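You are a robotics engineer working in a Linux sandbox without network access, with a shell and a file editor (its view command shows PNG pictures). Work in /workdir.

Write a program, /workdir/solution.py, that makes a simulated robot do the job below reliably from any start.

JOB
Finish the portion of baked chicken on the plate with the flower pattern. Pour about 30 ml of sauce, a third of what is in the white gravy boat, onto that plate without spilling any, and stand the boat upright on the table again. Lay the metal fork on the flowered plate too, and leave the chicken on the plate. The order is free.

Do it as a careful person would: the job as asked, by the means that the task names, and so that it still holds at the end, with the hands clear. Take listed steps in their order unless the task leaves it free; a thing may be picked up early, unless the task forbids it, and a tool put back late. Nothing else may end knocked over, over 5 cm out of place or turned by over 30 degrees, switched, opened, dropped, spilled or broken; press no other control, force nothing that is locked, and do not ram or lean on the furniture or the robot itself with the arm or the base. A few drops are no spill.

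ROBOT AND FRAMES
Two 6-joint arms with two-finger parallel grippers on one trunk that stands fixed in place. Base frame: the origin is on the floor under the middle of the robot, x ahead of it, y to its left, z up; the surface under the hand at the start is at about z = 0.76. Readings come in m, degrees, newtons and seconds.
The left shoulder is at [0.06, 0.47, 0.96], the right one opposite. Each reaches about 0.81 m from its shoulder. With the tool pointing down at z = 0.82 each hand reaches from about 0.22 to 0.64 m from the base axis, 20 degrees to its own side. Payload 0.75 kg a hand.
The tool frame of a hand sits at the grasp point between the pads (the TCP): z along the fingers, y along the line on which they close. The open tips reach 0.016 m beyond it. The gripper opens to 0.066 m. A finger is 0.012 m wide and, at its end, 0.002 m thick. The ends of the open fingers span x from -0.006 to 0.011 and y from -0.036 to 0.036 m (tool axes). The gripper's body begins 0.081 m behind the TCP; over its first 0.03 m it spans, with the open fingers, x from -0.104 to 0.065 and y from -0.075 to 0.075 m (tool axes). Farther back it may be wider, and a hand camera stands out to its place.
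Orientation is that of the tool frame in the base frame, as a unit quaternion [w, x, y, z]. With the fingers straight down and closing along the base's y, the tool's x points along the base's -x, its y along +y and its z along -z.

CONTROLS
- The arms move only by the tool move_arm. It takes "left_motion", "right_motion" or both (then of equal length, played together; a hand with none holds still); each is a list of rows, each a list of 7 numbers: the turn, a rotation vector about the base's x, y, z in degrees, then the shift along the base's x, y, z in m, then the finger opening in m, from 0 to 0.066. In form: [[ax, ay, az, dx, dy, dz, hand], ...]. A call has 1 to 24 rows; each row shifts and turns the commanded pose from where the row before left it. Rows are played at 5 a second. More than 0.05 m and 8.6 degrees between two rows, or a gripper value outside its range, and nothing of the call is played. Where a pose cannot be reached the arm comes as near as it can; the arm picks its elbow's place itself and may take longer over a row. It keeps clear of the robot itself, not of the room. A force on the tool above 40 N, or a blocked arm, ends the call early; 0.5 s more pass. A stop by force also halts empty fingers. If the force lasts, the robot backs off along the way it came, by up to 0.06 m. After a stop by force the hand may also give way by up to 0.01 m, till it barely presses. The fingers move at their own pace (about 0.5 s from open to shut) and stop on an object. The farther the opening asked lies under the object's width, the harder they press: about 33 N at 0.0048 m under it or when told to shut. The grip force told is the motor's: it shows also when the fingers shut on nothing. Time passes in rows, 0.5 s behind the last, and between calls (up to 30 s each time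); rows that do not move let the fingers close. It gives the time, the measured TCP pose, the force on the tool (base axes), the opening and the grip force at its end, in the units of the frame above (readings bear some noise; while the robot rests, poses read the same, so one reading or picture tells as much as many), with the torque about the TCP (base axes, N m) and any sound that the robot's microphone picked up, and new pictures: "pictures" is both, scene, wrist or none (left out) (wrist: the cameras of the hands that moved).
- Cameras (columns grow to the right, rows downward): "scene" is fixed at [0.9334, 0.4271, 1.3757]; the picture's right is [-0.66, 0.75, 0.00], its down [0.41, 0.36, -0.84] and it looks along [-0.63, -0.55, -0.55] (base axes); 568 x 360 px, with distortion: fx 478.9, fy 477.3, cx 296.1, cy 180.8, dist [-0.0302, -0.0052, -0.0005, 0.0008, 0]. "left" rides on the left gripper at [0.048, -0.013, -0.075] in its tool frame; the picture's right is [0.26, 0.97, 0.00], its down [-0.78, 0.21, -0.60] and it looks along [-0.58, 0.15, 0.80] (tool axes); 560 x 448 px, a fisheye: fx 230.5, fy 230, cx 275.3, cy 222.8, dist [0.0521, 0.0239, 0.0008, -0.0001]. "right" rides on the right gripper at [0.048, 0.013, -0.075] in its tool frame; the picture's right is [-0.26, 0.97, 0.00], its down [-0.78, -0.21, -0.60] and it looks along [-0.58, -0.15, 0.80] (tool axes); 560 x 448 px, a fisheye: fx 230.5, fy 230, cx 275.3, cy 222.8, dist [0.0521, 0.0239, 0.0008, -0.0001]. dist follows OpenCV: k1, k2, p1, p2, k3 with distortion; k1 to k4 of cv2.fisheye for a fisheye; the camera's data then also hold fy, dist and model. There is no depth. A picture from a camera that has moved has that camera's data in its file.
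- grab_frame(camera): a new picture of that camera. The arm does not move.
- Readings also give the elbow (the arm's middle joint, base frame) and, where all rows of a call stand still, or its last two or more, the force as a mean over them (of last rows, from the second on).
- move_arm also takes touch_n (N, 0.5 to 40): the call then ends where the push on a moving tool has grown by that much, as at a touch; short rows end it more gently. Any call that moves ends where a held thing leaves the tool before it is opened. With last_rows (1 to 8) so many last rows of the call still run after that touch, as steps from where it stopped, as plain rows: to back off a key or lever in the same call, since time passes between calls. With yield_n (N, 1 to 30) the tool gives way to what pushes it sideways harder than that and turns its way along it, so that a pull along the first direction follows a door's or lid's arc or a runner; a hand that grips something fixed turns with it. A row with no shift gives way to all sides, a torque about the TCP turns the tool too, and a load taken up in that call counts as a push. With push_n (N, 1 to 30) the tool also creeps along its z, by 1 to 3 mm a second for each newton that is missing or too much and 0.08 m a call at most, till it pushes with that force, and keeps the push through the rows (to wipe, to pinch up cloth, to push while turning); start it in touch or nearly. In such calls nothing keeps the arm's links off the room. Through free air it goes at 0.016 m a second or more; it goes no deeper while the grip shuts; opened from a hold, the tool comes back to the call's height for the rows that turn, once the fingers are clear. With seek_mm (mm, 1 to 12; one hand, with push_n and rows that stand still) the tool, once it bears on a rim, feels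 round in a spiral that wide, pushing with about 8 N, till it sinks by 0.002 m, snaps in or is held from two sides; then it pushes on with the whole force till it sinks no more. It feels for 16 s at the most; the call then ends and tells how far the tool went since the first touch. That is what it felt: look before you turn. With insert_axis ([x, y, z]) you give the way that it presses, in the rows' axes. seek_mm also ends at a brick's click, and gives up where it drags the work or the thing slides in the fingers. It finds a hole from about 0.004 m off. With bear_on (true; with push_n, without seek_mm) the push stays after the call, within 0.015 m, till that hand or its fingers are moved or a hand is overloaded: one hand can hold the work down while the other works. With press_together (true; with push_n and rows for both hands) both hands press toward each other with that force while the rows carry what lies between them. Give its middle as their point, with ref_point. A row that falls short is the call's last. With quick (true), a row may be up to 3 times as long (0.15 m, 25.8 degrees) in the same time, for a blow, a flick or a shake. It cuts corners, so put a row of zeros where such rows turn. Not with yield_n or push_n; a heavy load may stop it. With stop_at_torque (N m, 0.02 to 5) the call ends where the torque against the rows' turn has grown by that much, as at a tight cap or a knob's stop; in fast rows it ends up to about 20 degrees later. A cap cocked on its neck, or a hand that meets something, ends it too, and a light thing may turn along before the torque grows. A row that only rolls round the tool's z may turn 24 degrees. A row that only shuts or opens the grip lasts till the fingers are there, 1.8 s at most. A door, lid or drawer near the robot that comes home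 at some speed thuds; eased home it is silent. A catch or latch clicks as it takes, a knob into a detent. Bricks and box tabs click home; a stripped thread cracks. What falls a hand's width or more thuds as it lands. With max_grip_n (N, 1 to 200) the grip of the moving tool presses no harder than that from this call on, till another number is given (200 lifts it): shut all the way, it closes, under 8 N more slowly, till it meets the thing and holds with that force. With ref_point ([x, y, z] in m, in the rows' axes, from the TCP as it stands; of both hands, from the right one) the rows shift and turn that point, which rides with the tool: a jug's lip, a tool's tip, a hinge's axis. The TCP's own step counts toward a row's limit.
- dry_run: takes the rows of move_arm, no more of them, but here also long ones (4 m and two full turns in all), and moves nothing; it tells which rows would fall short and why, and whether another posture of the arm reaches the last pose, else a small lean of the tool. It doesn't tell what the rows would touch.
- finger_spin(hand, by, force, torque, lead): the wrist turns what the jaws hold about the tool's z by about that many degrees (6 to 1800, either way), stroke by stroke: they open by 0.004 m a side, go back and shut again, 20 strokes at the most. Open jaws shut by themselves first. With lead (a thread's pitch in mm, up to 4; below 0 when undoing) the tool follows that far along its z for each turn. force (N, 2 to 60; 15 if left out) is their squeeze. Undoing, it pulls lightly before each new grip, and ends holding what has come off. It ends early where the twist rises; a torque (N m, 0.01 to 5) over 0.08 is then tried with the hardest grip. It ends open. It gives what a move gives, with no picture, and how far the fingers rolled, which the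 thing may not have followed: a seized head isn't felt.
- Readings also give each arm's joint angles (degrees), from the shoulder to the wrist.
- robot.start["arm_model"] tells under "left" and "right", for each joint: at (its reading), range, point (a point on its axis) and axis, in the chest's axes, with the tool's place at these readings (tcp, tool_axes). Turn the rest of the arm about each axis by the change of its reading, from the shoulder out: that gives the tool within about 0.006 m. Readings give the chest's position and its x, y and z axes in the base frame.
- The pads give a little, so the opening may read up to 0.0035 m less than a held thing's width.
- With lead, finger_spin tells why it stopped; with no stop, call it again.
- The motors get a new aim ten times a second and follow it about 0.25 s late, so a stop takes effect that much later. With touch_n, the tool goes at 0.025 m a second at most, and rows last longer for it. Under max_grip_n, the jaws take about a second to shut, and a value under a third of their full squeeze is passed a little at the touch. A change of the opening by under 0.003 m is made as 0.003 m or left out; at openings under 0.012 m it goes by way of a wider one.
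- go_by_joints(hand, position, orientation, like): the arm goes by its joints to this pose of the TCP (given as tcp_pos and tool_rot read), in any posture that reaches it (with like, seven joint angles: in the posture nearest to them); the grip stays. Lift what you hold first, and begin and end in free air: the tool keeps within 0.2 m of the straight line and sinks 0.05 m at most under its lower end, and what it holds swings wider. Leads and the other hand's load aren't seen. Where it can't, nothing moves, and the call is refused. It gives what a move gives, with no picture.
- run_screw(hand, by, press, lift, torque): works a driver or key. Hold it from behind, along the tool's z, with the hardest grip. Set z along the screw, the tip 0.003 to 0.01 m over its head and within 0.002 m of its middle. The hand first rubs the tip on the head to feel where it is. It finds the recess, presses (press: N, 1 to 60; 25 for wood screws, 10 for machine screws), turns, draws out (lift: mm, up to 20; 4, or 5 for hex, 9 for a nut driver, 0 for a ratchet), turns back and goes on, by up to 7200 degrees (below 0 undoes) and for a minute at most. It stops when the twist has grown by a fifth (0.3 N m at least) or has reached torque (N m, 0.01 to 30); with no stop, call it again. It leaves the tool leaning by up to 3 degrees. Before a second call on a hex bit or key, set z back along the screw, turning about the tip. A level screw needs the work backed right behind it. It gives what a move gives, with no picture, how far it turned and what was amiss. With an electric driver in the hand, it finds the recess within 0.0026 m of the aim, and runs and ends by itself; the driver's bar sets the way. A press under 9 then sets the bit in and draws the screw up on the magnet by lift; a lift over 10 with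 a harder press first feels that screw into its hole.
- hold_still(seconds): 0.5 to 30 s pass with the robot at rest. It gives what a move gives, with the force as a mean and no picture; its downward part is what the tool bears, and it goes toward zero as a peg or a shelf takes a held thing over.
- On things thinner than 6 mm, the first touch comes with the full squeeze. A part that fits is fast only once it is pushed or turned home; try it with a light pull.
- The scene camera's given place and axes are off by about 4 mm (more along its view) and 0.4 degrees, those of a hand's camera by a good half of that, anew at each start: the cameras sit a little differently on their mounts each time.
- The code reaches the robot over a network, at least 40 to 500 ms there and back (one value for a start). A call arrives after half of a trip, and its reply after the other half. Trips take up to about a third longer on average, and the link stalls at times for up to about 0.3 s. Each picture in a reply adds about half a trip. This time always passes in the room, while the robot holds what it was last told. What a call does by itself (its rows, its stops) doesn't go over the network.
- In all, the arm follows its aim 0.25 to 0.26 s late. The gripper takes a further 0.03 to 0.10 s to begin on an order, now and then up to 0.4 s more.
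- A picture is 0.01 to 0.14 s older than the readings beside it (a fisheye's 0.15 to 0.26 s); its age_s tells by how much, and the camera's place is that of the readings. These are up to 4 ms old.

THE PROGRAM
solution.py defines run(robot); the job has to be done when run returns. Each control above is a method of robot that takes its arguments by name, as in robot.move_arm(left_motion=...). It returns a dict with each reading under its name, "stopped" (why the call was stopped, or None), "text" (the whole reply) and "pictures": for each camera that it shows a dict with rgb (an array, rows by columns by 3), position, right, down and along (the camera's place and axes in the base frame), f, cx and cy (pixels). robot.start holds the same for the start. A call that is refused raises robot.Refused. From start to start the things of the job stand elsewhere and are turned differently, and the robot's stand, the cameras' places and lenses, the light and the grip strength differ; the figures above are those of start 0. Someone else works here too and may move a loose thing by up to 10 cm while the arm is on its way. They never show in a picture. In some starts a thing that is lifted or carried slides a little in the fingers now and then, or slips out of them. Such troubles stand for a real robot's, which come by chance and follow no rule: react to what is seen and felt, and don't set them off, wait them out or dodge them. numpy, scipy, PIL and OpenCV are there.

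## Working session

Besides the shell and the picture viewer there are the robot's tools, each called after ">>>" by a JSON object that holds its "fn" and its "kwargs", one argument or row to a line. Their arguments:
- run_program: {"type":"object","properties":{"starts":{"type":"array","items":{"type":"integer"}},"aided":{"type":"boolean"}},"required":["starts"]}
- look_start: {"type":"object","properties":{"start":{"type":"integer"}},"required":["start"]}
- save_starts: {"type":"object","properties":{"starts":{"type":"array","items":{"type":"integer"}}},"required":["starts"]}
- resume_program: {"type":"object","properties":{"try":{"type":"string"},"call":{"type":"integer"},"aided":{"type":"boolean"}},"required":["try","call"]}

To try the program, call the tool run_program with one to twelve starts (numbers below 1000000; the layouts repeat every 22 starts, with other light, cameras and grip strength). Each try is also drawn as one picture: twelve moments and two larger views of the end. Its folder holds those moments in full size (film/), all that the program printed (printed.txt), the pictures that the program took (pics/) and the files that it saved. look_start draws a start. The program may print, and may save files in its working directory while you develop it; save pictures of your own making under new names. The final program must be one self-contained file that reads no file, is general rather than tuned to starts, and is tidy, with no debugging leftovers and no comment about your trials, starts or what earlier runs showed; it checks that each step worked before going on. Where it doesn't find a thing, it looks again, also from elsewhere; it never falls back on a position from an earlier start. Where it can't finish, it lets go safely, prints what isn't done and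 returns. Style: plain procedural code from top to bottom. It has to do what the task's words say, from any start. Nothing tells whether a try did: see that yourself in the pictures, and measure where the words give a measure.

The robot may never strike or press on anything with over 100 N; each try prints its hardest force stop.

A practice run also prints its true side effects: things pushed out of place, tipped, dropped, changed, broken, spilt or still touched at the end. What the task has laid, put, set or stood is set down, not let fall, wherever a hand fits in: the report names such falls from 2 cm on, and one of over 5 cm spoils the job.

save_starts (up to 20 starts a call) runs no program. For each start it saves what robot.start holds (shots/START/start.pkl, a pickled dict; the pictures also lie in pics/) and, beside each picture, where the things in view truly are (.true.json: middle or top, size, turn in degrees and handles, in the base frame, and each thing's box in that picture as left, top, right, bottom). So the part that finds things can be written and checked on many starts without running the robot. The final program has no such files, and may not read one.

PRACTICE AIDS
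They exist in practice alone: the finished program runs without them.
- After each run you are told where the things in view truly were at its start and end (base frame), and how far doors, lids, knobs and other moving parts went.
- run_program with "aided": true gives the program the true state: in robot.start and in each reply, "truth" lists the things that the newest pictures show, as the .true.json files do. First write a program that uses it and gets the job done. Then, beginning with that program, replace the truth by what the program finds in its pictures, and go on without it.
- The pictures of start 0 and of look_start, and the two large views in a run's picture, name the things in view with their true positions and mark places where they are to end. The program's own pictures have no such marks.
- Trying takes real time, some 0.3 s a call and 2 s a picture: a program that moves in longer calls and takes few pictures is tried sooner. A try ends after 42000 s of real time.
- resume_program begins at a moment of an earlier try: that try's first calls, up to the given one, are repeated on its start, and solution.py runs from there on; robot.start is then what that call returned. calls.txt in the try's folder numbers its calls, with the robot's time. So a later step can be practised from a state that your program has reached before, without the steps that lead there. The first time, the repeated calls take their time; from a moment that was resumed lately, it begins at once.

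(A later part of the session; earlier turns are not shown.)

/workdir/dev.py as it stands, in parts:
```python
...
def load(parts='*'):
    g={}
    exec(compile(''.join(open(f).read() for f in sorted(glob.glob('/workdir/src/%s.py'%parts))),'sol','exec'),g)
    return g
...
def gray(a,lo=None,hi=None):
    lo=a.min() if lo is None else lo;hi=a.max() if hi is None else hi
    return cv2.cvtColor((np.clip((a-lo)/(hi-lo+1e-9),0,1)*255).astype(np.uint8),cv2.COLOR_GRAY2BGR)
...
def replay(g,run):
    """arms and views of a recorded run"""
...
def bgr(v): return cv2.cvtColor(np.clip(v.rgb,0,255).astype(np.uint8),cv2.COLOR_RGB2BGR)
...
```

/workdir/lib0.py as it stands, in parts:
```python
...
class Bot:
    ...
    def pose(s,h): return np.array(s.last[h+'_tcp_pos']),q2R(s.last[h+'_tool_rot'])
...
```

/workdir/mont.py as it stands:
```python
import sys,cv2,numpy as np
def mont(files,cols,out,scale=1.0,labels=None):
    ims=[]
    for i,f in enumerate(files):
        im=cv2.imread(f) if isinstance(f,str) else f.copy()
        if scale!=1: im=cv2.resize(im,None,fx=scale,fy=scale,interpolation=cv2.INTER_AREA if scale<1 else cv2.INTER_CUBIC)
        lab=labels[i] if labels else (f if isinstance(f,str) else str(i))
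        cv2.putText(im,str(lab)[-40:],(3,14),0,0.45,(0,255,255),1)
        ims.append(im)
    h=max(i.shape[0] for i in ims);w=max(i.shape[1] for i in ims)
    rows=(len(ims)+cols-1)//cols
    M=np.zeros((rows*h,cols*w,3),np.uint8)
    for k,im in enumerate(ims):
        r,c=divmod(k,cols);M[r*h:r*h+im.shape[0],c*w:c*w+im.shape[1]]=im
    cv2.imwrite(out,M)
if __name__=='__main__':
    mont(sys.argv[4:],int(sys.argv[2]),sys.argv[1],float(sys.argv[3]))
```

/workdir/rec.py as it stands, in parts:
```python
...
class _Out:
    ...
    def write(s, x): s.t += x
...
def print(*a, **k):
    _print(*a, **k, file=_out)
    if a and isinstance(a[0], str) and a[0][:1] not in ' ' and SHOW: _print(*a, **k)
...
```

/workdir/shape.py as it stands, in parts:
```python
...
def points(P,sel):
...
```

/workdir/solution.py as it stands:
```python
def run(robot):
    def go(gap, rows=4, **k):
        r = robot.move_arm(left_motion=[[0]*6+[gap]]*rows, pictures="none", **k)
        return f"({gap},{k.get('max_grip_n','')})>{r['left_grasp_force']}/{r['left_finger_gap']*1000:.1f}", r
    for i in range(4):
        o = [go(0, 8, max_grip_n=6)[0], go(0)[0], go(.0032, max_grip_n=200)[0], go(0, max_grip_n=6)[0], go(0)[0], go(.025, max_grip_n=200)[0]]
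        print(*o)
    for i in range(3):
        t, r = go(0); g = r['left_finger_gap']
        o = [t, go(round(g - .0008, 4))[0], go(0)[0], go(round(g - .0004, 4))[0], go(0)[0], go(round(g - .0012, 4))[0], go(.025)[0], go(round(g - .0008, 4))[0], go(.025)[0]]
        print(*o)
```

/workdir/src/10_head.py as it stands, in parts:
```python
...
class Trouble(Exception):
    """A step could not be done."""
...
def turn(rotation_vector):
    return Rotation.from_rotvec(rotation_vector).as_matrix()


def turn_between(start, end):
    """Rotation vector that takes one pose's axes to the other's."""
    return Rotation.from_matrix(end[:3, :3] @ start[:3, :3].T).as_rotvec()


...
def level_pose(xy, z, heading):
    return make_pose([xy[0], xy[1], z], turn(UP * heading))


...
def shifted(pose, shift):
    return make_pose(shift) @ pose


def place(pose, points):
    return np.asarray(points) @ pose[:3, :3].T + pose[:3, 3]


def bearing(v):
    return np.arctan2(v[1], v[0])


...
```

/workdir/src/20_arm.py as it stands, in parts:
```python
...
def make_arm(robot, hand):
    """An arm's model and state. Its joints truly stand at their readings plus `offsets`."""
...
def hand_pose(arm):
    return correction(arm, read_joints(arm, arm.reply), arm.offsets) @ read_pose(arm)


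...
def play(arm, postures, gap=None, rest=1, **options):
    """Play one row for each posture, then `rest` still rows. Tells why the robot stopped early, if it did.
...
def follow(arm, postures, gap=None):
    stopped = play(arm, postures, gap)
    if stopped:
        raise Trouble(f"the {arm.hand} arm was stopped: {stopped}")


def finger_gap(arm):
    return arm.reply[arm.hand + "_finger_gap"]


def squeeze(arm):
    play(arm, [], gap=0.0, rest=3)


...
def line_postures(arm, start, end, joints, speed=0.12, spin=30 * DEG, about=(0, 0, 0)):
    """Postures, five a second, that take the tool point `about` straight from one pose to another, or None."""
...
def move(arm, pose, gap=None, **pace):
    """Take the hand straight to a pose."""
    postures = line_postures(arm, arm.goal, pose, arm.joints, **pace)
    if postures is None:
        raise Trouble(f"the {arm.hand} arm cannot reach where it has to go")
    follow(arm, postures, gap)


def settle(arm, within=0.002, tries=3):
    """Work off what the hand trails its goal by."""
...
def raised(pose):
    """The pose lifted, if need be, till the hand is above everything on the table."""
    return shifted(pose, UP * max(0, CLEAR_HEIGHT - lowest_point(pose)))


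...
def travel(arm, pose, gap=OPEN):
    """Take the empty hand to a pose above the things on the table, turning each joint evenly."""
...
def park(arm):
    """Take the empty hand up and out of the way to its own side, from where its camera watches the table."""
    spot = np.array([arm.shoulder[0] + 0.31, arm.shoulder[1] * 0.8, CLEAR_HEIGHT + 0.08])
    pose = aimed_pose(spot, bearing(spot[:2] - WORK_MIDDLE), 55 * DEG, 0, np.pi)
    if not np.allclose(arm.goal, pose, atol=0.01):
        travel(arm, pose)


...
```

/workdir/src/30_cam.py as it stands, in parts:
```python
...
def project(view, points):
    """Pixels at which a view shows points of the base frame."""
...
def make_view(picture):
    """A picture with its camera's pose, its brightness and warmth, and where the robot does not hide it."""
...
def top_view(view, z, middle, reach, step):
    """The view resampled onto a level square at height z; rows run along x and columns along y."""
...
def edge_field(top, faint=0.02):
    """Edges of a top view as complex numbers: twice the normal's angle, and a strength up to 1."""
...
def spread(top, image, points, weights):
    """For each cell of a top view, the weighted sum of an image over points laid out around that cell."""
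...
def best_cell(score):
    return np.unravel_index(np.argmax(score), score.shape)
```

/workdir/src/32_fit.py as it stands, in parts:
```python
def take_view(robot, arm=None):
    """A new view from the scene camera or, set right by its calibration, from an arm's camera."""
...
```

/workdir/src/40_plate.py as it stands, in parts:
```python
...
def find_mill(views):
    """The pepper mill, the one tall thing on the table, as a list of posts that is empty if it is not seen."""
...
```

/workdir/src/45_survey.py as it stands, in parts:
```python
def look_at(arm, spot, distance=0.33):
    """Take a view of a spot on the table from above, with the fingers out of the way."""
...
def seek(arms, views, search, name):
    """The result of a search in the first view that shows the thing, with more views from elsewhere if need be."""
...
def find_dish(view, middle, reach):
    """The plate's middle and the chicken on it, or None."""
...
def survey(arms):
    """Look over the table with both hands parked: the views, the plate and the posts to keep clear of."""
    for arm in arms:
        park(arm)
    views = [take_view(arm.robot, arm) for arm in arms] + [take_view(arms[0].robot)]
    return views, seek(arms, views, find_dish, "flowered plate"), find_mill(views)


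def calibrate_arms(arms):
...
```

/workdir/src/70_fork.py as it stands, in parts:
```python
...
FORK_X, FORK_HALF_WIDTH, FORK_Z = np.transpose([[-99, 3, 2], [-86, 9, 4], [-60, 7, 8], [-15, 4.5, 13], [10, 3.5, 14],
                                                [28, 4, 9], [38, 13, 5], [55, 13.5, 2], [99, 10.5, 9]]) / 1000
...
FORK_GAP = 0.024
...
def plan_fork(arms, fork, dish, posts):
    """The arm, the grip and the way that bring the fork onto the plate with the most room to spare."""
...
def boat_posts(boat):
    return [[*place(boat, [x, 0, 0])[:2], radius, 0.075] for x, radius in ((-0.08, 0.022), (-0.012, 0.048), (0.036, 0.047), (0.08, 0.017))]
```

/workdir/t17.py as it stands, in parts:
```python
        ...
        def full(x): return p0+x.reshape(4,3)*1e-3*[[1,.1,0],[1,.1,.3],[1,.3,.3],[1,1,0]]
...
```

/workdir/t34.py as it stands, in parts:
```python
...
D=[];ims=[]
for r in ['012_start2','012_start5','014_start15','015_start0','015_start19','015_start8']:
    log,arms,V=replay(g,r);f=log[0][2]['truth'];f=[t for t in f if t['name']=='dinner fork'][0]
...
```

```bash
cd /workdir && cat src/70_fork.py; cat exp10.py rec.py mk.sh dev.py t36.py show.sh
```

```text
# ---------------------------------------------------------------- the fork
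# Its frame: origin on the table under its middle, x toward the tines, z up.

FORK_X, FORK_HALF_WIDTH, FORK_Z = np.transpose([[-99, 3, 2], [-86, 9, 4], [-60, 7, 8], [-15, 4.5, 13], [10, 3.5, 14],
                                                [28, 4, 9], [38, 13, 5], [55, 13.5, 2], [99, 10.5, 9]]) / 1000
FORK_SPINE = np.outer(np.linspace(-0.099, 0.099, 12), [1, 0, 0])
FORK_GAP = 0.024
FORK_LAID = 0.015
FINGERTIPS = np.array([0.0037, 0, 0.016])


def fork_edges(start, end, shares):
    """Points and normals of lines along a stretch of the fork, at shares of its half width."""
    x = np.arange(start, end, 0.003)
    half = np.interp(x, FORK_X, FORK_HALF_WIDTH)
    points = np.concatenate([np.column_stack([x, share * half, 0 * x]) for share in shares])
    return points, np.tile([0, 1, 0], (len(points), 1))


def search_fork(view, middle, reach):
    """The pose of a fork that lies flat: a slim handle and a row of tines, with bare ground on either side."""
    top = top_view(view, TABLE + 0.007, middle, reach + 0.115, 0.0015)
    edges, seen = edge_field(top, 0.035), 1.0 * top.clear
    handle, tines = fork_edges(-0.092, 0.025, (-1, -0.6, 0.6, 1)), fork_edges(0.058, 0.096, np.linspace(-1, 1, 9))
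    ground = np.concatenate([part + [0, side, 0] for side, start in ((0.021, -0.1), (-0.021, -0.1)) for part in [fork_edges(start, 0.02, [np.sign(side)])[0]]]
                            + [fork_edges(0.035, 0.1, [np.sign(side)])[0] + [0, side, 0] for side in (-0.012, 0.012)])
    found = []
    for heading in np.radians(np.arange(0, 360, 3)):
        axes = turn(UP * heading).T
        parts = [match_outline(top, edges, points @ axes, normals @ axes) for points, normals in (handle, tines)]
        score = np.sqrt(np.prod(np.maximum(parts, 0), axis=0)) - spread(top, np.abs(edges), ground @ axes, 1 / len(ground))
        cell = best_cell(score)
        found.append((score[cell], heading, top.points[cell], [p[cell] for p in parts]))
    return found


def fork_grips():
    """Hand poses in the fork's frame that pinch its handle with the tips just above the table, each with a cost."""
    grips = []
    for along, lean, side in product((-0.015, 0.005, -0.035, -0.055), np.radians([0, -12, 12, -24, 24, -36, 36]),
                                     np.radians([0, -8, 8, -16, 16, -24, 24, -30, 30])):
        height, half_width = np.interp(along, FORK_X, FORK_Z), np.interp(along, FORK_X, FORK_HALF_WIDTH)
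        tips = max(height - 0.009, 0.001 + 0.007 * abs(np.sin(lean)) + FORK_GAP / 2 * abs(np.sin(side)))
        if height - tips - half_width * abs(np.sin(side)) > 0.003:
            cost = ((along + 0.012) / 0.025) ** 2 + (lean / (24 * DEG)) ** 2 + (side / (16 * DEG)) ** 2
            for heading in (0, np.pi):
                axes = turn([side, 0, 0]) @ turn([0, lean, 0]) @ turn(UP * heading) @ turn([0, np.pi, 0])
                grips.append((cost, make_pose([along, (height - tips) * np.tan(side), tips] - axes @ FINGERTIPS, axes)))
    return grips


def blind_risk(fork, grip, dish):
    """A cost for hand parts that come lower than a glass or shaker is tall, unless toward the plate."""
    middles, radii = hand_balls(FORK_GAP)
    middles, plate = place(grip, middles), place(np.linalg.inv(fork), dish.middle)
    beside = (middles[:, 1] * np.sign(plate[1]) - radii > -0.05) & (np.abs(middles[:, 0]) + radii < 0.12)
    over_plate = np.linalg.norm((middles - plate)[:, :2], axis=1) < PLATE_RADIUS
    return (np.max((0.098 - middles[:, 2] + radii)[~(beside | over_plate)], initial=0) / 0.008) ** 2


def fork_way(dish, fork, middle, heading, roll, posts):
    """The fork's poses to a place on the plate, turning late and as low as clears the rim and the posts."""
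    swing = wrap(heading - bearing(fork[:, 0]))
    way = [level_pose(fork[:2, 3] + share * (middle - fork[:3, 3])[:2], TABLE, heading - (1 - share ** 2) * swing)
           @ make_pose(axes=turn([share ** 2 * roll, 0, 0])) for share in np.linspace(0, 1, 8)]
    points, posts = np.concatenate([place(pose, FORK_SPINE) for pose in way]), np.reshape(posts, (-1, 4))
    passed = KDTree(points[:, :2]).query(posts[:, :2])[0] < posts[:, 2] + 0.018
    height = np.max(posts[passed, 3], initial=PLATE_HEIGHT) + 0.018
    return [shifted(pose, UP * height) for pose in way] + [shifted(way[-1], UP * FORK_LAID)]


def fork_ways(dish, fork, posts):
    """Ways that lay the fork on the plate beside the chicken, each with a cost."""
    ways = []
    for side in np.radians(np.arange(0, 360, 12)):
        for radius in (0.02, 0.03, 0.04, 0.05, 0.06, 0.07):
            middle = dish.middle + radius * toward(side)
            if chicken_distance(dish, place(level_pose(middle, TABLE, side + np.pi / 2), FORK_SPINE)).min() > 0.03:
                for heading, roll in product((side + np.pi / 2, side - np.pi / 2), np.radians([0, -14, 14, -28, 28])):
                    way = fork_way(dish, fork, middle, heading, roll, posts)
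                    cost = (radius / 0.05) ** 4 + (roll / (20 * DEG)) ** 2 + ((way[0][2, 3] - TABLE) / 0.07) ** 2
                    ways.append((cost + (wrap(heading - bearing(fork[:, 0])) / (120 * DEG)) ** 2, way))
                break
    return ways


def plan_fork(arms, fork, dish, posts):
    """The arm, the grip and the way that bring the fork onto the plate with the most room to spare."""
    posts = posts + [[*(dish.middle[:2] + point), 0.003, CHICKEN_HEIGHT] for point in dish.chicken.data[::7]]
    ways, options = fork_ways(dish, fork, posts), []
    for arm, (cost, grip) in product(arms, fork_grips()):
        cost += blind_risk(fork, grip, dish)
        if cost < 30:
            cost += strain(arm, [shifted(fork @ grip, UP * height) for height in (0, 0.06, 0.12)], FORK_GAP, posts)
            options += [(cost + more, (arm, grip, way)) for more, way in ways if cost + more < 30]

    def effort(option):
        arm, grip, way = option
        if strain(arm, [way[-1] @ grip], FORK_GAP, posts) == np.inf:
            return np.inf
        return strain(arm, [pose @ grip for pose in way], FORK_GAP, posts)

    plan, cost = cheapest(options, effort)
    print("   fork plan cost", round(cost, 1), len(options))  # DEV
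    if plan is None:
        raise Trouble("no arm can bring the fork to the plate")
    return plan


def boat_posts(boat):
    return [[*place(boat, [x, 0, 0])[:2], radius, 0.075] for x, radius in ((-0.08, 0.022), (-0.012, 0.048), (0.036, 0.047), (0.08, 0.017))]


def run(robot):
    arms = [make_arm(robot, h) for h in HANDS]
    robot.tag = 'cal'
    calibrate_arms(arms)
    robot.tag = 'survey'
    views, dish, posts = survey(arms)
    boat = seek(arms, views, search_boat, 'boat')
    robot.tag = 'fork'
    for arm in arms:
        try: look_at(arm, robot.truth['dinner fork']['centre'], 0.3)
        except Trouble as e: print(e)
        park(arm)
    robot.tag = 'boat'
    arm = arms[0]
    dish = find_dish(look_at(arm, dish.middle), dish.middle, 0.12)
    boat = search_boat(look_at(arm, boat[:3, 3]), boat[:3, 3], 0.15)
    stance, cost = plan_pour(arm, boat, dish, posts)
    print('plan', np.r_[(stance[:2] - dish.middle[:2]) * 1000, stance[2:] / DEG].round(), round(cost, 1))
    travel(arm, raised(boat @ shifted(POUR_GRIP, WAY_IN[0])), BOAT_GAP)
    volume, boat = gauge_boat(arm, boat)
    robot.tag = 'held'
    boat = pour_once(arms, arm, boat, dish, stance, volume, volume - 30, 0)
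    robot.tag = 'after'
    after, boat = gauge_boat(arm, boat)
    print('VOL', volume, after, volume - after); _print('VOL', round(volume, 1), round(volume - after, 1))
    look_at(arm, dish.middle, 0.3)
    park(arm)

import pickle, builtins
_print = builtins.print
class _Out:
    t = ''
    def write(s, x): s.t += x
    def close(s): open('out.txt', 'w').write(s.t)
_out = _Out()
def print(*a, **k):
    _print(*a, **k, file=_out)
    if a and isinstance(a[0], str) and a[0][:1] not in ' ' and SHOW: _print(*a, **k)
SHOW = False
np.set_printoptions(precision=4, suppress=True, linewidth=170)
class Rec:
    """records every call"""
    def __init__(s, robot):
        s.r = robot; s.start = robot.start; s.Refused = robot.Refused; s.log = [("start", {}, robot.start)]; s.truth = {}; s.extra = {}; s.note(robot.start)
    def note(s, r):
        for t in r.get("truth") or []:
            if t["name"] != "baked chicken thigh": s.truth[t["name"]] = t
    def __getattr__(s, name):
        def call(**kw):
            r = getattr(s.r, name)(**kw); s.log.append((name, kw, r)); s.note(r); return r
        return call
    def save(s): pickle.dump((s.log, s.extra), open("log.pkl", "wb"))
_take_view = take_view
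def take_view(robot, arm=None):
    v = _take_view(robot, arm); v.n = len(robot.log) - 1
    robot.extra[v.n] = dict(pose=v.pose, hand=arm.hand if arm else "scene", tool=hand_pose(arm) if arm else None, tag=getattr(robot, "tag", None) if "tag" in robot.__dict__ else None,
                            offsets=arm.offsets if arm else None, mount=arm.mount if arm else None, truth=dict(robot.truth))
    return v
_run = run
def run(robot):
    robot = Rec(robot)
    try: _run(robot)
    except Exception:
        import traceback; print(traceback.format_exc()); _print('CRASH', traceback.format_exc()[-300:])
    finally: robot.save(); _out.close()
#!/bin/bash
# mk.sh expN.py : experiment build whose prints go to out.txt only
(cat src/*.py "$@" rec.py) > solution.py; python3 -c "import solution"
import pickle,json,glob,numpy as np,cv2,time
from mont import mont
def load(parts='*'):
    g={}
    exec(compile(''.join(open(f).read() for f in sorted(glob.glob('/workdir/src/%s.py'%parts))),'sol','exec'),g)
    return g
def shot(s):
    st=pickle.load(open(f'/workdir/shots/{s}/start.pkl','rb'));T={}
    for c in ['scene','left','right']:
        for t in json.load(open(f'/workdir/shots/{s}/pics/000_{c}.true.json'))['things']: T.setdefault(t['name'],t)
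    return st,T
def gray(a,lo=None,hi=None):
    lo=a.min() if lo is None else lo;hi=a.max() if hi is None else hi
    return cv2.cvtColor((np.clip((a-lo)/(hi-lo+1e-9),0,1)*255).astype(np.uint8),cv2.COLOR_GRAY2BGR)
from types import SimpleNamespace
np.set_printoptions(precision=4, suppress=True, linewidth=170)
def replay(g,run):
    """arms and views of a recorded run"""
    log,ex=pickle.load(open(glob.glob(f'/workdir/runs/{run}/log.pkl')[0],'rb'))
    robot=SimpleNamespace(start=log[0][2]);arms={h:g['make_arm'](robot,h) for h in('left','right')};V=[]
    for n,e in ex.items():
        h=e['hand'];v=g['make_view'](log[n][2]['pictures'][h]);v.n=n;v.hand=h;v.tag=e['tag'];v.truth=e['truth'];v.e=e
        if h!='scene':
            a=arms[h];k=n
            while h+'_tcp_pos' not in log[k][2]:k-=1
            a.reply=log[k][2];v.reply=a.reply
            v.joints,v.tool=g['read_joints'](a,a.reply),g['read_pose'](a);v.on_tool=np.linalg.inv(v.tool)@v.pose
            v.raw=v.pose;v.pose=e['pose']
        V.append(v)
    return log,arms,V
def bgr(v): return cv2.cvtColor(np.clip(v.rgb,0,255).astype(np.uint8),cv2.COLOR_RGB2BGR)
def dots(g,im,v,P,c=(0,0,255),k=1,r=1):
    if len(P):
        for u in g['project'](v,P): cv2.circle(im,tuple(int(round(((x+.5)*k-.5)*8)) for x in u),int(r*8),c,-1,cv2.LINE_AA,3)
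    return im
def big(v,k): return cv2.resize(bgr(v),None,fx=k,fy=k,interpolation=cv2.INTER_CUBIC)
from dev import *
g=load();globals().update(g)
D=pickle.load(open('fork.pkl','rb'))
for d in D:
    v=make_view(d.lens);v.pose=d.pose;t=time.time();c=np.array(d.fork['centre']);F=level_pose(c,TABLE,d.fork['yaw']*DEG)
    found=search_fork(v,WORK_MIDDLE if d.tag=='survey' else c+[.03,.02,0],.3 if d.tag=='survey' else .2)
    ok=[f for f in found if np.linalg.norm((f[2]-c)[:2])<.03 and abs(wrap(f[1]-d.fork['yaw']*DEG))<.3];bad=max((f for f in found if not any(f is o for o in ok)),key=lambda f:f[0])
    b=max(ok,key=lambda f:f[0]) if ok else None
    print(d.run[9:],d.hand[0],d.tag,b and f"{b[0]:.2f} {np.round(b[3],2)} err {(place(np.linalg.inv(F),b[2])[:2]*1000).round()} {wrap(b[1]-d.fork['yaw']*DEG)/DEG:.0f}",f'| bad {bad[0]:.2f} {np.round(bad[3],2)} at {(bad[2][:2]-d.plate[:2]).round(2)} {wrap(bad[1]-d.fork["yaw"]*DEG)/DEG:.0f} {time.time()-t:.0f}s')
#!/bin/bash
# show.sh RUN_startN [pattern]
grep -h "${2:-held\|left \|plan\|VOL\|rror\|Troub}" runs/$1/out.txt | sed 's/np.float64//g; s/  */ /g; s/\[ /[/g; s/ \]/]/g; s/stance \[[^ ]* [^ ]* [^ ]* \([^ ]*\)\]/tilt \1/' | cut -c1-140
```

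```bash
cd /workdir && cat > t37.py <<'EOF'
from dev import *
g=load();globals().update(g)
D=pickle.load(open('fork.pkl','rb'))
ims=[];L=[]
for d in D:
    if d.tag!='fork': continue
    v=make_view(d.lens);v.pose=d.pose;c=np.array(d.fork['centre']);F=level_pose(c,TABLE+.007,d.fork['yaw']*DEG)
    P=np.stack(np.meshgrid(np.arange(-.14,.14,.0006),np.arange(.05,-.05,-.0006),[0]),-1)[:,:,0]
    px=project(v,place(F,P)).astype(np.float32)
    ims.append(cv2.remap(bgr(v),px,None,cv2.INTER_CUBIC));L.append(d.run[9:]+d.hand[0])
print(len(ims))
mont(ims,3,'v/a.png',1,L)
EOF
python3 t37.py
```

```text
12
```

View /workdir/v/a.png

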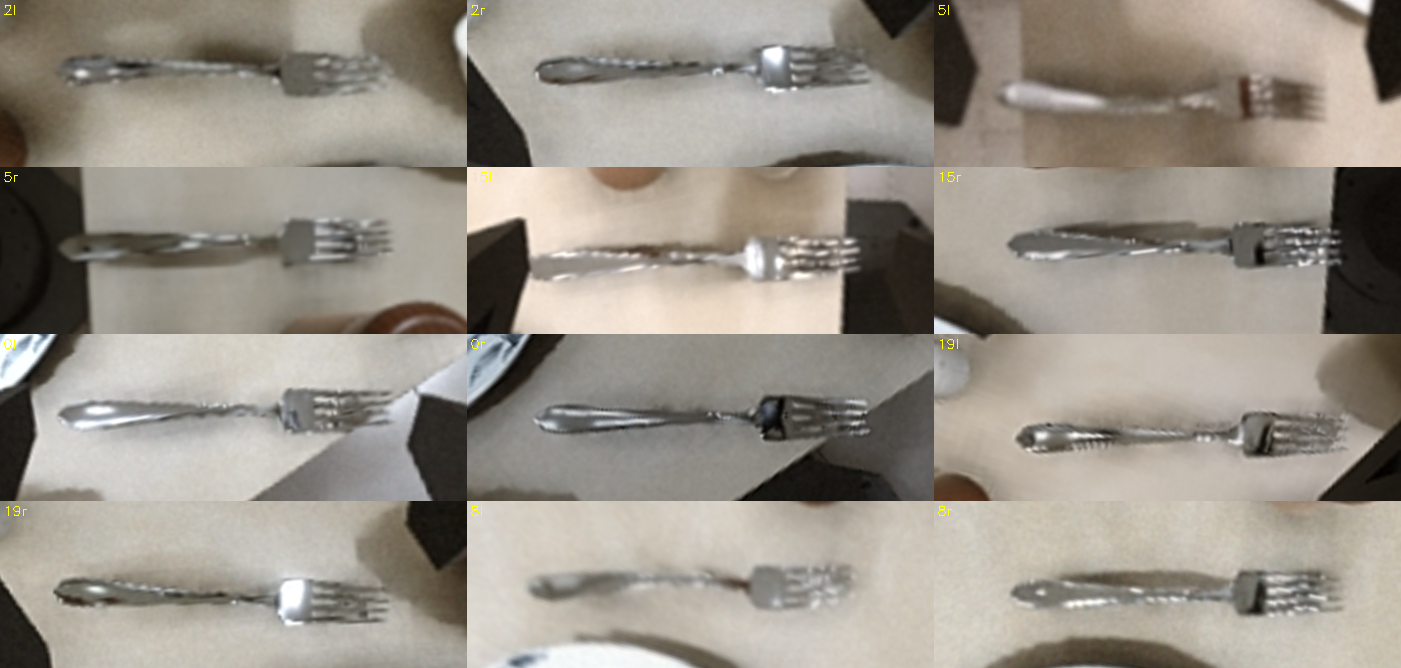

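```bash
cd /workdir && cat > t38.py <<'EOF'
from dev import *
from scipy.ndimage import median_filter
g=load();globals().update(g)
D=pickle.load(open('fork.pkl','rb'))
ims=[];L=[]
def med(im,k,lo,hi):
    return cv2.medianBlur(np.clip((im-lo)/(hi-lo)*255,0,255).astype(np.uint8),k)/255*(hi-lo)+lo
for d in [d for d in D if d.tag=='fork'][::2]:
    v=make_view(d.lens);v.pose=d.pose;c=np.array(d.fork['centre'])
    top=top_view(v,TABLE+.007,c,.16,.0015)
    px=top.pixels
    im=cv2.remap(bgr(v),px,None,cv2.INTER_CUBIC)
    dl=top.light-med(top.light,45,2.5,5.7);dw=top.warmth-med(top.warmth,45,-.5,1.)
    hf=np.abs(top.light-cv2.GaussianBlur(top.light,(0,0),1.5))
    hf2=np.abs(top.light-med(top.light,5,2.5,5.7))
    ims+=[im,gray(dl,-.5,.5),gray(-dw,-.2,.2),gray(cv2.GaussianBlur(hf,(0,0),1),0,.1),gray(cv2.GaussianBlur(hf2,(0,0),1),0,.06),gray(np.abs(edge_field(top,.035)),0,1)];L+=[d.run[9:]+d.hand[0],'','','','','']
mont(ims,6,'v/a.png',1,L)
EOF
python3 t38.py
```

```text
(no output)
```

View /workdir/v/a.png

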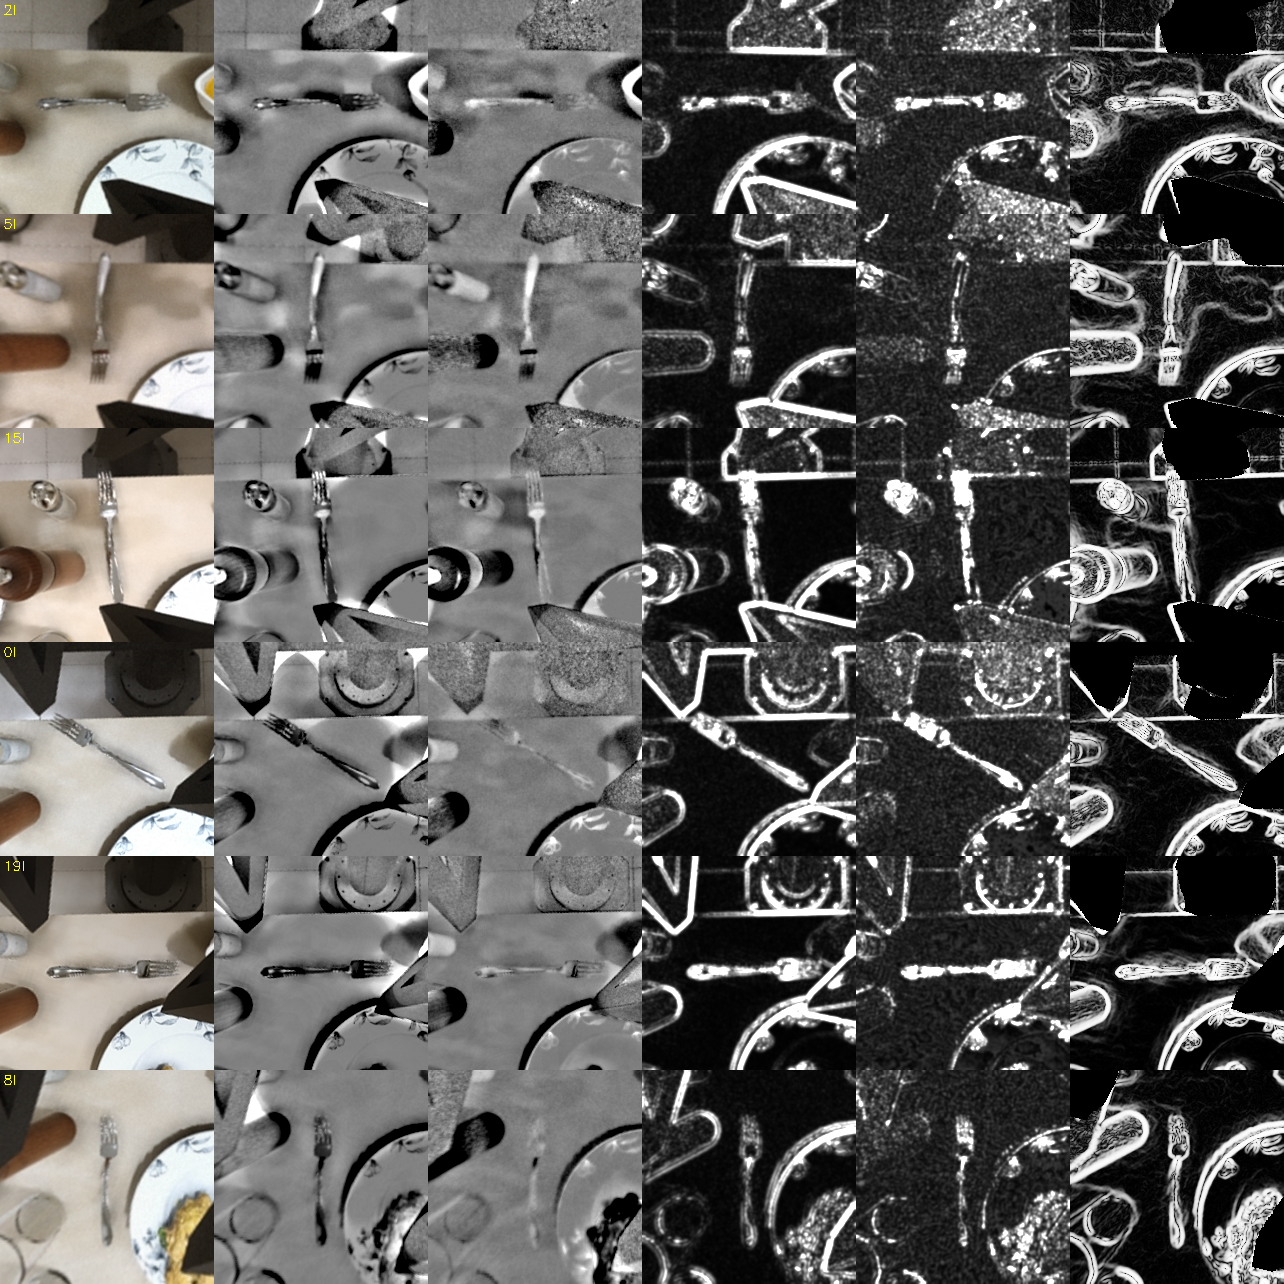

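```bash
cd /workdir && cat > fk.py <<'EOF'
def local_median(image, size):
    low, span = image.min(), np.ptp(image) + 1e-6
    return cv2.medianBlur(np.rint((image - low) / span * 255).astype(np.uint8), size) * span / 255 + low


def glitter(top):
    """From 0 to 1, how much each cell of a top view looks like bare metal on a plain ground."""
    fine = cv2.GaussianBlur(np.abs(top.light - local_median(top.light, 5)), (0, 0), 0.8)
    coarse = np.abs(top.light - local_median(top.light, 35)) + 2 * np.maximum(local_median(top.warmth, 35) - top.warmth, 0)
    return np.sqrt(np.clip((fine - 0.005) / 0.025, 0, 1) * np.minimum(coarse / 0.18, 1)) * top.clear


def fork_lines(x, shares, margins=(0,)):
    """Points along the fork, at shares of its half width and by margins farther out."""
    half, z = np.interp(x, FORK_X, FORK_HALF_WIDTH), np.interp(x, FORK_X, FORK_Z)
    return np.concatenate([np.column_stack([x, share * half + np.sign(share) * margin, z]) for share in shares for margin in margins])


def fork_parts():
    """For stretches of the fork, points on it and points of the ground around it."""
    parts = []
    for start, end in ((-0.096, -0.06), (-0.06, -0.015), (-0.015, 0.03), (0.038, 0.066), (0.066, 0.097)):
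        x = np.arange(start, end, 0.003)
        around = fork_lines(x, (-1, 1), (0.004, 0.008, 0.012))
        if max(-start, end) > 0.09:
            around = np.r_[around, fork_lines(np.sign(end) * np.arange(0.104, 0.119, 0.003), np.linspace(-1, 1, 5))]
        parts.append((fork_lines(x, np.linspace(-0.85, 0.85, 5)), around))
    return parts


def search_fork(view, middle, reach):
    top = top_view(view, TABLE + 0.007, middle, reach + 0.12, 0.002)
    metal, parts, found = glitter(top), fork_parts(), []
    for heading in np.radians(np.arange(0, 360, 4)):
        axes = turn(UP * heading).T
        each = [spread(top, metal, np.r_[on, around] @ axes, np.r_[np.full(len(on), 1 / len(on)), np.full(len(around), -1.3 / len(around))]) for on, around in parts]
        score = np.mean(np.sqrt(np.maximum(each, 0)), axis=0) ** 2
        cell = best_cell(score)
        found.append((score[cell], heading, top.points[cell], [p[cell] for p in each]))
    return found
EOF
sed -i "s/^g=load();globals().update(g)/g=load();exec(open('fk.py').read(),g);globals().update(g)/" t36.py; python3 t36.py
```

```text
2 l survey 0.25 [ 0.23  0.57  0.63  0.22 -0.1 ] err [-24.   6.] 0 | bad 0.39 [0.38 0.57 0.46 0.4  0.2 ] at [0.16 0.11] 76 2s
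2 r survey 0.59 [0.33 0.7  0.7  0.75 0.54] err [ 7. 15.] 0 | bad 0.42 [0.42 0.45 0.41 0.45 0.36] at [ 0.13 -0.18] 132 2s
2 s survey 0.33 [0.23 0.28 0.25 0.52 0.41] err [12. -3.] -4 | bad 0.31 [0.14 0.13 0.14 0.7  0.72] at [-0.18 -0.1 ] -176 2s
2 l fork 0.49 [0.53 0.6  0.44 0.46 0.45] err [-10.   8.] 0 | bad 0.31 [0.19 0.22 0.36 0.33 0.47] at [-0.19 -0.11] -176 1s
2 r fork 0.68 [0.7  0.69 0.76 0.71 0.56] err [-2. 10.] 0 | bad 0.54 [0.45 0.35 0.74 0.58 0.61] at [-0.19 -0.1 ] -180 1s
5 l survey None | bad 0.42 [0.37 0.55 0.45 0.43 0.33] at [0.21 0.11] 170 2s
5 r survey None | bad 0.41 [0.44 0.52 0.44 0.39 0.27] at [ 0.23 -0.3 ] 178 2s
5 s survey 0.67 [0.6  0.68 0.58 0.76 0.72] err [-2. -5.] 2 | bad 0.52 [0.48 0.38 0.57 0.63 0.54] at [-0.19 -0.18] 178 2s
5 l fork 0.42 [0.31 0.38 0.31 0.46 0.71] err [-4. -8.] -2 | bad 0.38 [0.1  0.49 0.49 0.56 0.35] at [-0.02 -0.35] 106 1s
5 r fork 0.67 [0.56 0.72 0.66 0.63 0.79] err [-2.  4.] 2 | bad 0.44 [0.57 0.1  0.61 0.57 0.53] at [-0.18 -0.17] -178 1s
15 l survey 0.37 [0.55 0.28 0.13 0.43 0.55] err [ -1. -20.] 4 | bad 0.36 [0.24 0.41 0.31 0.51 0.35] at [-0.13 -0.4 ] -80 2s
15 r survey None | bad 0.45 [0.63 0.69 0.51 0.27 0.23] at [ 0.07 -0.47] -92 2s
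15 s survey 0.19 [0.01 0.27 0.12 0.43 0.34] err [ 19. -19.] 16 | bad 0.41 [0.37 0.28 0.46 0.58 0.39] at [ 0.12 -0.47] 80 2s
15 l fork 0.52 [0.42 0.61 0.43 0.74 0.44] err [-4. -6.] 0 | bad 0.39 [0.37 0.22 0.51 0.47 0.45] at [-0.17 -0.17] -180 1s
15 r fork 0.63 [0.66 0.53 0.49 0.81 0.7 ] err [2. 4.] 0 | bad 0.51 [0.46 0.38 0.41 0.69 0.66] at [-0.17 -0.18] -180 1s
0 l survey 0.34 [0.28 0.47 0.32 0.3  0.34] err [-13.   8.] -1 | bad 0.35 [0.14 0.33 0.5  0.39 0.43] at [0.37 0.19] -145 2s
0 r survey 0.38 [0.66 0.49 0.35 0.28 0.23] err [-3. -2.] -1 | bad 0.38 [0.54 0.66 0.26 0.19 0.36] at [ 0.22 -0.31] -57 2s
0 s survey 0.44 [0.44 0.56 0.45 0.37 0.4 ] err [10.  7.] -1 | bad 0.49 [0.51 0.57 0.48 0.54 0.37] at [-0.26  0.27] -149 2s
0 l fork 0.52 [0.61 0.62 0.69 0.41 0.35] err [-7.  3.] 3 | bad 0.45 [0.16 0.39 0.62 0.61 0.59] at [-0.2  -0.11] -177 1s
0 r fork 0.59 [0.64 0.58 0.57 0.66 0.51] err [ 3. -1.] -1 | bad 0.46 [0.35 0.27 0.52 0.55 0.67] at [-0.21 -0.11] 179 1s
19 l survey None | bad 0.36 [0.26 0.55 0.33 0.38 0.31] at [0.18 0.13] 81 2s
19 r survey 0.56 [0.54 0.66 0.64 0.57 0.42] err [-17.  -7.] -3 | bad 0.43 [0.39 0.34 0.15 0.92 0.53] at [-0.12  0.33] 169 2s
19 s survey 0.53 [0.61 0.39 0.42 0.68 0.56] err [-3. -3.] 1 | bad 0.52 [0.58 0.6  0.57 0.52 0.35] at [-0.34  0.32] 177 2s
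19 l fork 0.65 [0.78 0.68 0.7  0.69 0.43] err [  8. -10.] 1 | bad 0.53 [0.3  0.34 0.71 0.67 0.72] at [-0.17 -0.1 ] -179 1s
19 r fork 0.58 [0.65 0.68 0.7  0.46 0.43] err [-4. -8.] -3 | bad 0.42 [0.24 0.25 0.66 0.56 0.46] at [-0.17 -0.12] 177 1s
8 l survey 0.13 [ 0.2   0.24 -0.12  0.16  0.19] err [15. 23.] 17 | bad 0.35 [0.43 0.57 0.41 0.18 0.21] at [0.15 0.12] -7 2s
8 r survey 0.12 [ 0.29  0.24  0.16  0.1  -0.17] err [-29.   4.] 13 | bad 0.40 [0.72 0.57 0.25 0.22 0.33] at [ 0.21 -0.31] 1 2s
8 s survey 0.61 [0.59 0.6  0.58 0.59 0.72] err [3. 9.] 1 | bad 0.52 [0.58 0.34 0.56 0.54 0.59] at [-0.06 -0.18] -179 2s
8 l fork 0.66 [0.77 0.53 0.56 0.65 0.79] err [-6. -0.] 1 | bad 0.51 [0.59 0.38 0.69 0.36 0.55] at [-0.05 -0.17] -179 1s
8 r fork 0.52 [0.58 0.37 0.46 0.57 0.64] err [ 8. -4.] 1 | bad 0.42 [0.45 0.26 0.43 0.49 0.53] at [-0.06 -0.17] -179 1s
```

```bash
cd /workdir && cat > t39.py <<'EOF'
from dev import *
g=load();globals().update(g)
ims=[];L=[]
for run in ['015_start0','015_start19','015_start8']:
    log,arms,V=replay(g,run)
    v=V[-1];c=np.array(v.truth[[k for k in v.truth if 'flower' in k or 'dinner plate' in k][0]]['centre'])
    top=top_view(v,TABLE+.01,c,.17,.0008)
    ims.append(cv2.remap(bgr(v),top.pixels,None,cv2.INTER_CUBIC));L.append(run)
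print(list(v.truth))
mont(ims,3,'v/a.png',1,L)
EOF
python3 t39.py
```

```text
['gravy boat', 'flowered plate', 'table', 'dinner fork', 'lump of baked cheese with spinach', 'pepper mill', 'baked cheese curd', 'salt shaker', 'spinach clump', 'foil-lined baking pan', 'lid', 'food box', 'dinner plate', 'tumbler']
```

View /workdir/v/a.png

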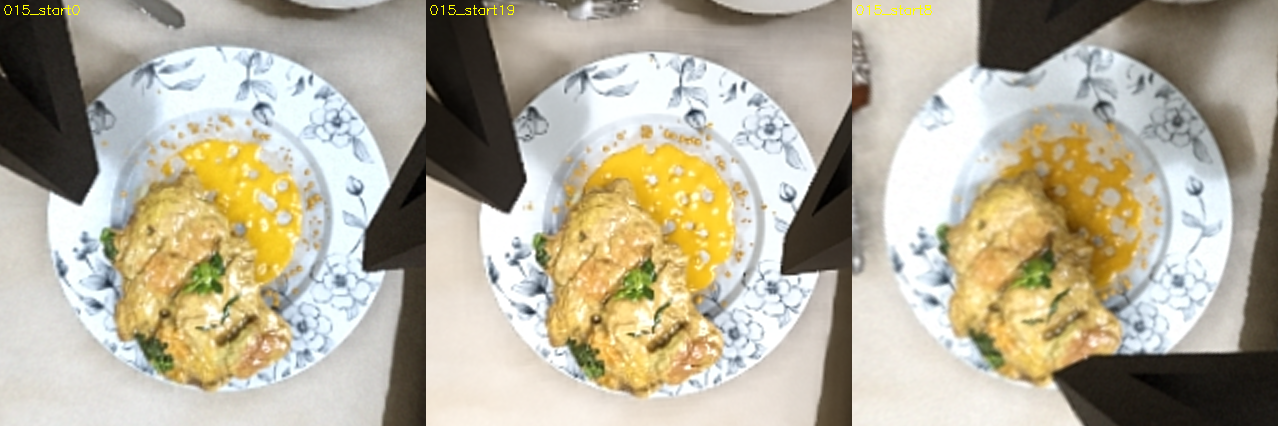

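```bash
cd /workdir && python3 - <<'EOF'
s=open('src/70_fork.py').read()
a=s.index('def fork_edges');b=s.index('def fork_grips')
new='''def local_median(image, size):
    low, span = image.min(), np.ptp(image) + 1e-6
    return cv2.medianBlur(np.rint((image - low) / span * 255).astype(np.uint8), size) * span / 255 + low


def glitter(top):
    """From 0 to 1, how much each cell of a top view looks like bare metal on a plain ground."""
    fine = cv2.GaussianBlur(np.abs(top.light - local_median(top.light, 5)), (0, 0), 0.8)
    coarse = np.abs(top.light - local_median(top.light, 35))
    coarse += 2 * np.maximum(local_median(top.warmth, 35) - top.warmth, 0)
    return np.sqrt(np.clip((fine - 0.005) / 0.025, 0, 1) * np.minimum(coarse / 0.18, 1)) * top.clear


def fork_lines(x, shares, margins=(0,)):
    """Points along the fork, at shares of its half width and by margins farther out."""
    half, z = np.interp(x, FORK_X, FORK_HALF_WIDTH), np.interp(x, FORK_X, FORK_Z)
    return np.concatenate([np.column_stack([x, share * half + np.sign(share) * margin, z])
                           for share in shares for margin in margins])


def fork_parts():
    """For five stretches of the fork, points on it with weights above zero and points around it with weights below."""
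    parts = []
    for start, end in ((-0.096, -0.06), (-0.06, -0.015), (-0.015, 0.03), (0.038, 0.066), (0.066, 0.097)):
        x = np.arange(start, end, 0.0025)
        on, around = fork_lines(x, np.linspace(-0.85, 0.85, 5)), fork_lines(x, (-1, 1), (0.004, 0.008, 0.012))
        if max(-start, end) > 0.09:
            around = np.r_[around, fork_lines(np.sign(end) * np.arange(0.104, 0.119, 0.003), np.linspace(-1, 1, 5))]
        parts.append((np.r_[on, around], np.r_[np.full(len(on), 1 / len(on)), np.full(len(around), -1.3 / len(around))]))
    return parts


def match_fork(view, middle, reach, headings):
    """The level pose, within `reach` of a point and at its height, that matches the fork best; and how well."""
    top = top_view(view, middle[2], middle, reach + 0.135, 0.002)
    metal, parts, eye = glitter(top), fork_parts(), view.pose[:3, 3] - middle
    within, found = np.linalg.norm(top.points - middle, axis=2) < reach, []
    for heading in headings:
        score = 0
        for points, weights in parts:
            points = points @ turn(UP * heading).T
            seen_at = points + (points - eye) * points[:, 2:] / (eye[2] - points[:, 2:])
            score += np.sqrt(np.maximum(spread(top, metal, seen_at, weights), 0)) * within / len(parts)
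        found.append((level_pose(top.points[best_cell(score)], middle[2], heading), score.max() ** 2))
    return max(found, key=lambda entry: entry[1])


def refit_fork(view, fork):
    return match_fork(view, fork[:3, 3], 0.02, bearing(fork[:, 0]) + np.radians(np.arange(-8, 9)))


def search_fork(view, middle, reach):
    fork, score = refit_fork(view, match_fork(view, np.r_[middle[:2], TABLE], reach, np.radians(np.arange(0, 360, 4)))[0])
    print("   fork", round(score, 2), fork[:3, 3].round(4), round(bearing(fork[:, 0]) / DEG))  # DEV
    return fork if score > 0.38 else None


'''
s=s[:a]+new+s[b:]
s+='''

def hover_at_fork(arm, fork, pose):
    """Take the open hand to a pose in the fork's frame and look. Returns where the fork lies."""
    move(arm, fork @ pose, FORK_GAP, speed=0.08)
    settle(arm, 0.003)
    seen, score = refit_fork(take_view(arm.robot, arm), fork)
    print("   near fork", round(score, 2), ((np.linalg.inv(fork) @ seen)[:2, 3] * 1000).round(1), round(turn_between(fork, seen)[2] / DEG))  # DEV
    if score < 0.1:
        raise Trouble("the fork is no longer where it was")
    return seen


def move_fork(arm, fork, grip, way):
    """Pick the fork up, take it along its way and let it go."""
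    travel(arm, raised(fork @ grip), FORK_GAP)
    for height in (0.08, 0.025):
        fork = hover_at_fork(arm, fork, shifted(grip, UP * height))
    move(arm, fork @ grip, speed=0.04)
    settle(arm, 0.0015, 3)
    print("   at", ((np.linalg.inv(fork) @ hand_pose(arm) - grip)[:3, 3] * 1000).round(1), (turn_between(fork @ grip, hand_pose(arm)) / DEG).round(1), arm.reply[arm.hand + "_ft_force"])  # DEV
    take_view(arm.robot, arm)  # DEV
    squeeze(arm)
    print("   gap", finger_gap(arm))  # DEV
    if not 0.003 < finger_gap(arm) < 0.018:
        raise Trouble("the fingers did not close on the fork's handle")
    move(arm, shifted(arm.goal, UP * (way[0][2, 3] - fork[2, 3])), speed=0.05)
    settle(arm, 0.004, 1)
    take_view(arm.robot, arm)  # DEV
    postures = [arm.joints]
    for start, end in zip(way, way[1:-1]):
        postures += line_postures(arm, start @ grip, end @ grip, postures[-1], speed=0.08)
    follow(arm, postures[1:])
    settle(arm, 0.003, 2)
    take_view(arm.robot, arm)  # DEV
    move(arm, way[-1] @ grip, speed=0.03)
    settle(arm, 0.002, 2)
    print("   laid", ((hand_pose(arm) - arm.goal)[:3, 3] * 1000).round(1), finger_gap(arm), arm.reply[arm.hand + "_ft_force"])  # DEV
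    take_view(arm.robot, arm)  # DEV
    play(arm, [], gap=FORK_GAP, rest=2)
    take_view(arm.robot, arm)  # DEV
    move(arm, shifted(arm.goal, UP * 0.05), speed=0.06)
'''
open('src/70_fork.py','w').write(s)
EOF
cat > exp11.py <<'EOF'


def run(robot):
    arms = [make_arm(robot, h) for h in HANDS]
    robot.tag = 'cal'
    calibrate_arms(arms)
    robot.tag = 'survey'
    views, dish, posts = survey(arms)
    boat = seek(arms, views, search_boat, 'boat')
    robot.tag = 'over'
    found = []
    for arm in arms:
        spot = np.array([0.42, 0.08 * np.sign(arm.shoulder[1])])
        found.append(search_fork(look_at(arm, spot, 0.36), spot, 0.25))
        park(arm)
    fork = [f for f in found if f is not None][-1]
    arm = plan_fork(arms, fork, dish, posts + boat_posts(boat))[0]
    robot.tag = 'fork'
    views = [look_at(arm, dish.middle), look_at(arm, fork[:3, 3], 0.3)]
    dish = find_dish(views[0], dish.middle, 0.12)
    fork = search_fork(views[1], fork[:3, 3], 0.12)
    arm, grip, way = plan_fork([arm], fork, dish, find_mill(views) + boat_posts(boat))
    print('plan', arm.hand, grip[:3].round(3).tolist(), (way[-1] - dish.middle[[0, 1, 2, 2]][:, None])[:3, 3], way[0][2, 3])
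    robot.tag = 'near'
    move_fork(arm, fork, grip, way)
    robot.tag = 'after'
    view = look_at(arm, dish.middle, 0.3)
    print('after', refit_fork(view, way[-1])[1], robot.truth['dinner fork'])
    park(arm)
EOF
./mk.sh exp11.py
```

```text
(no output)
```

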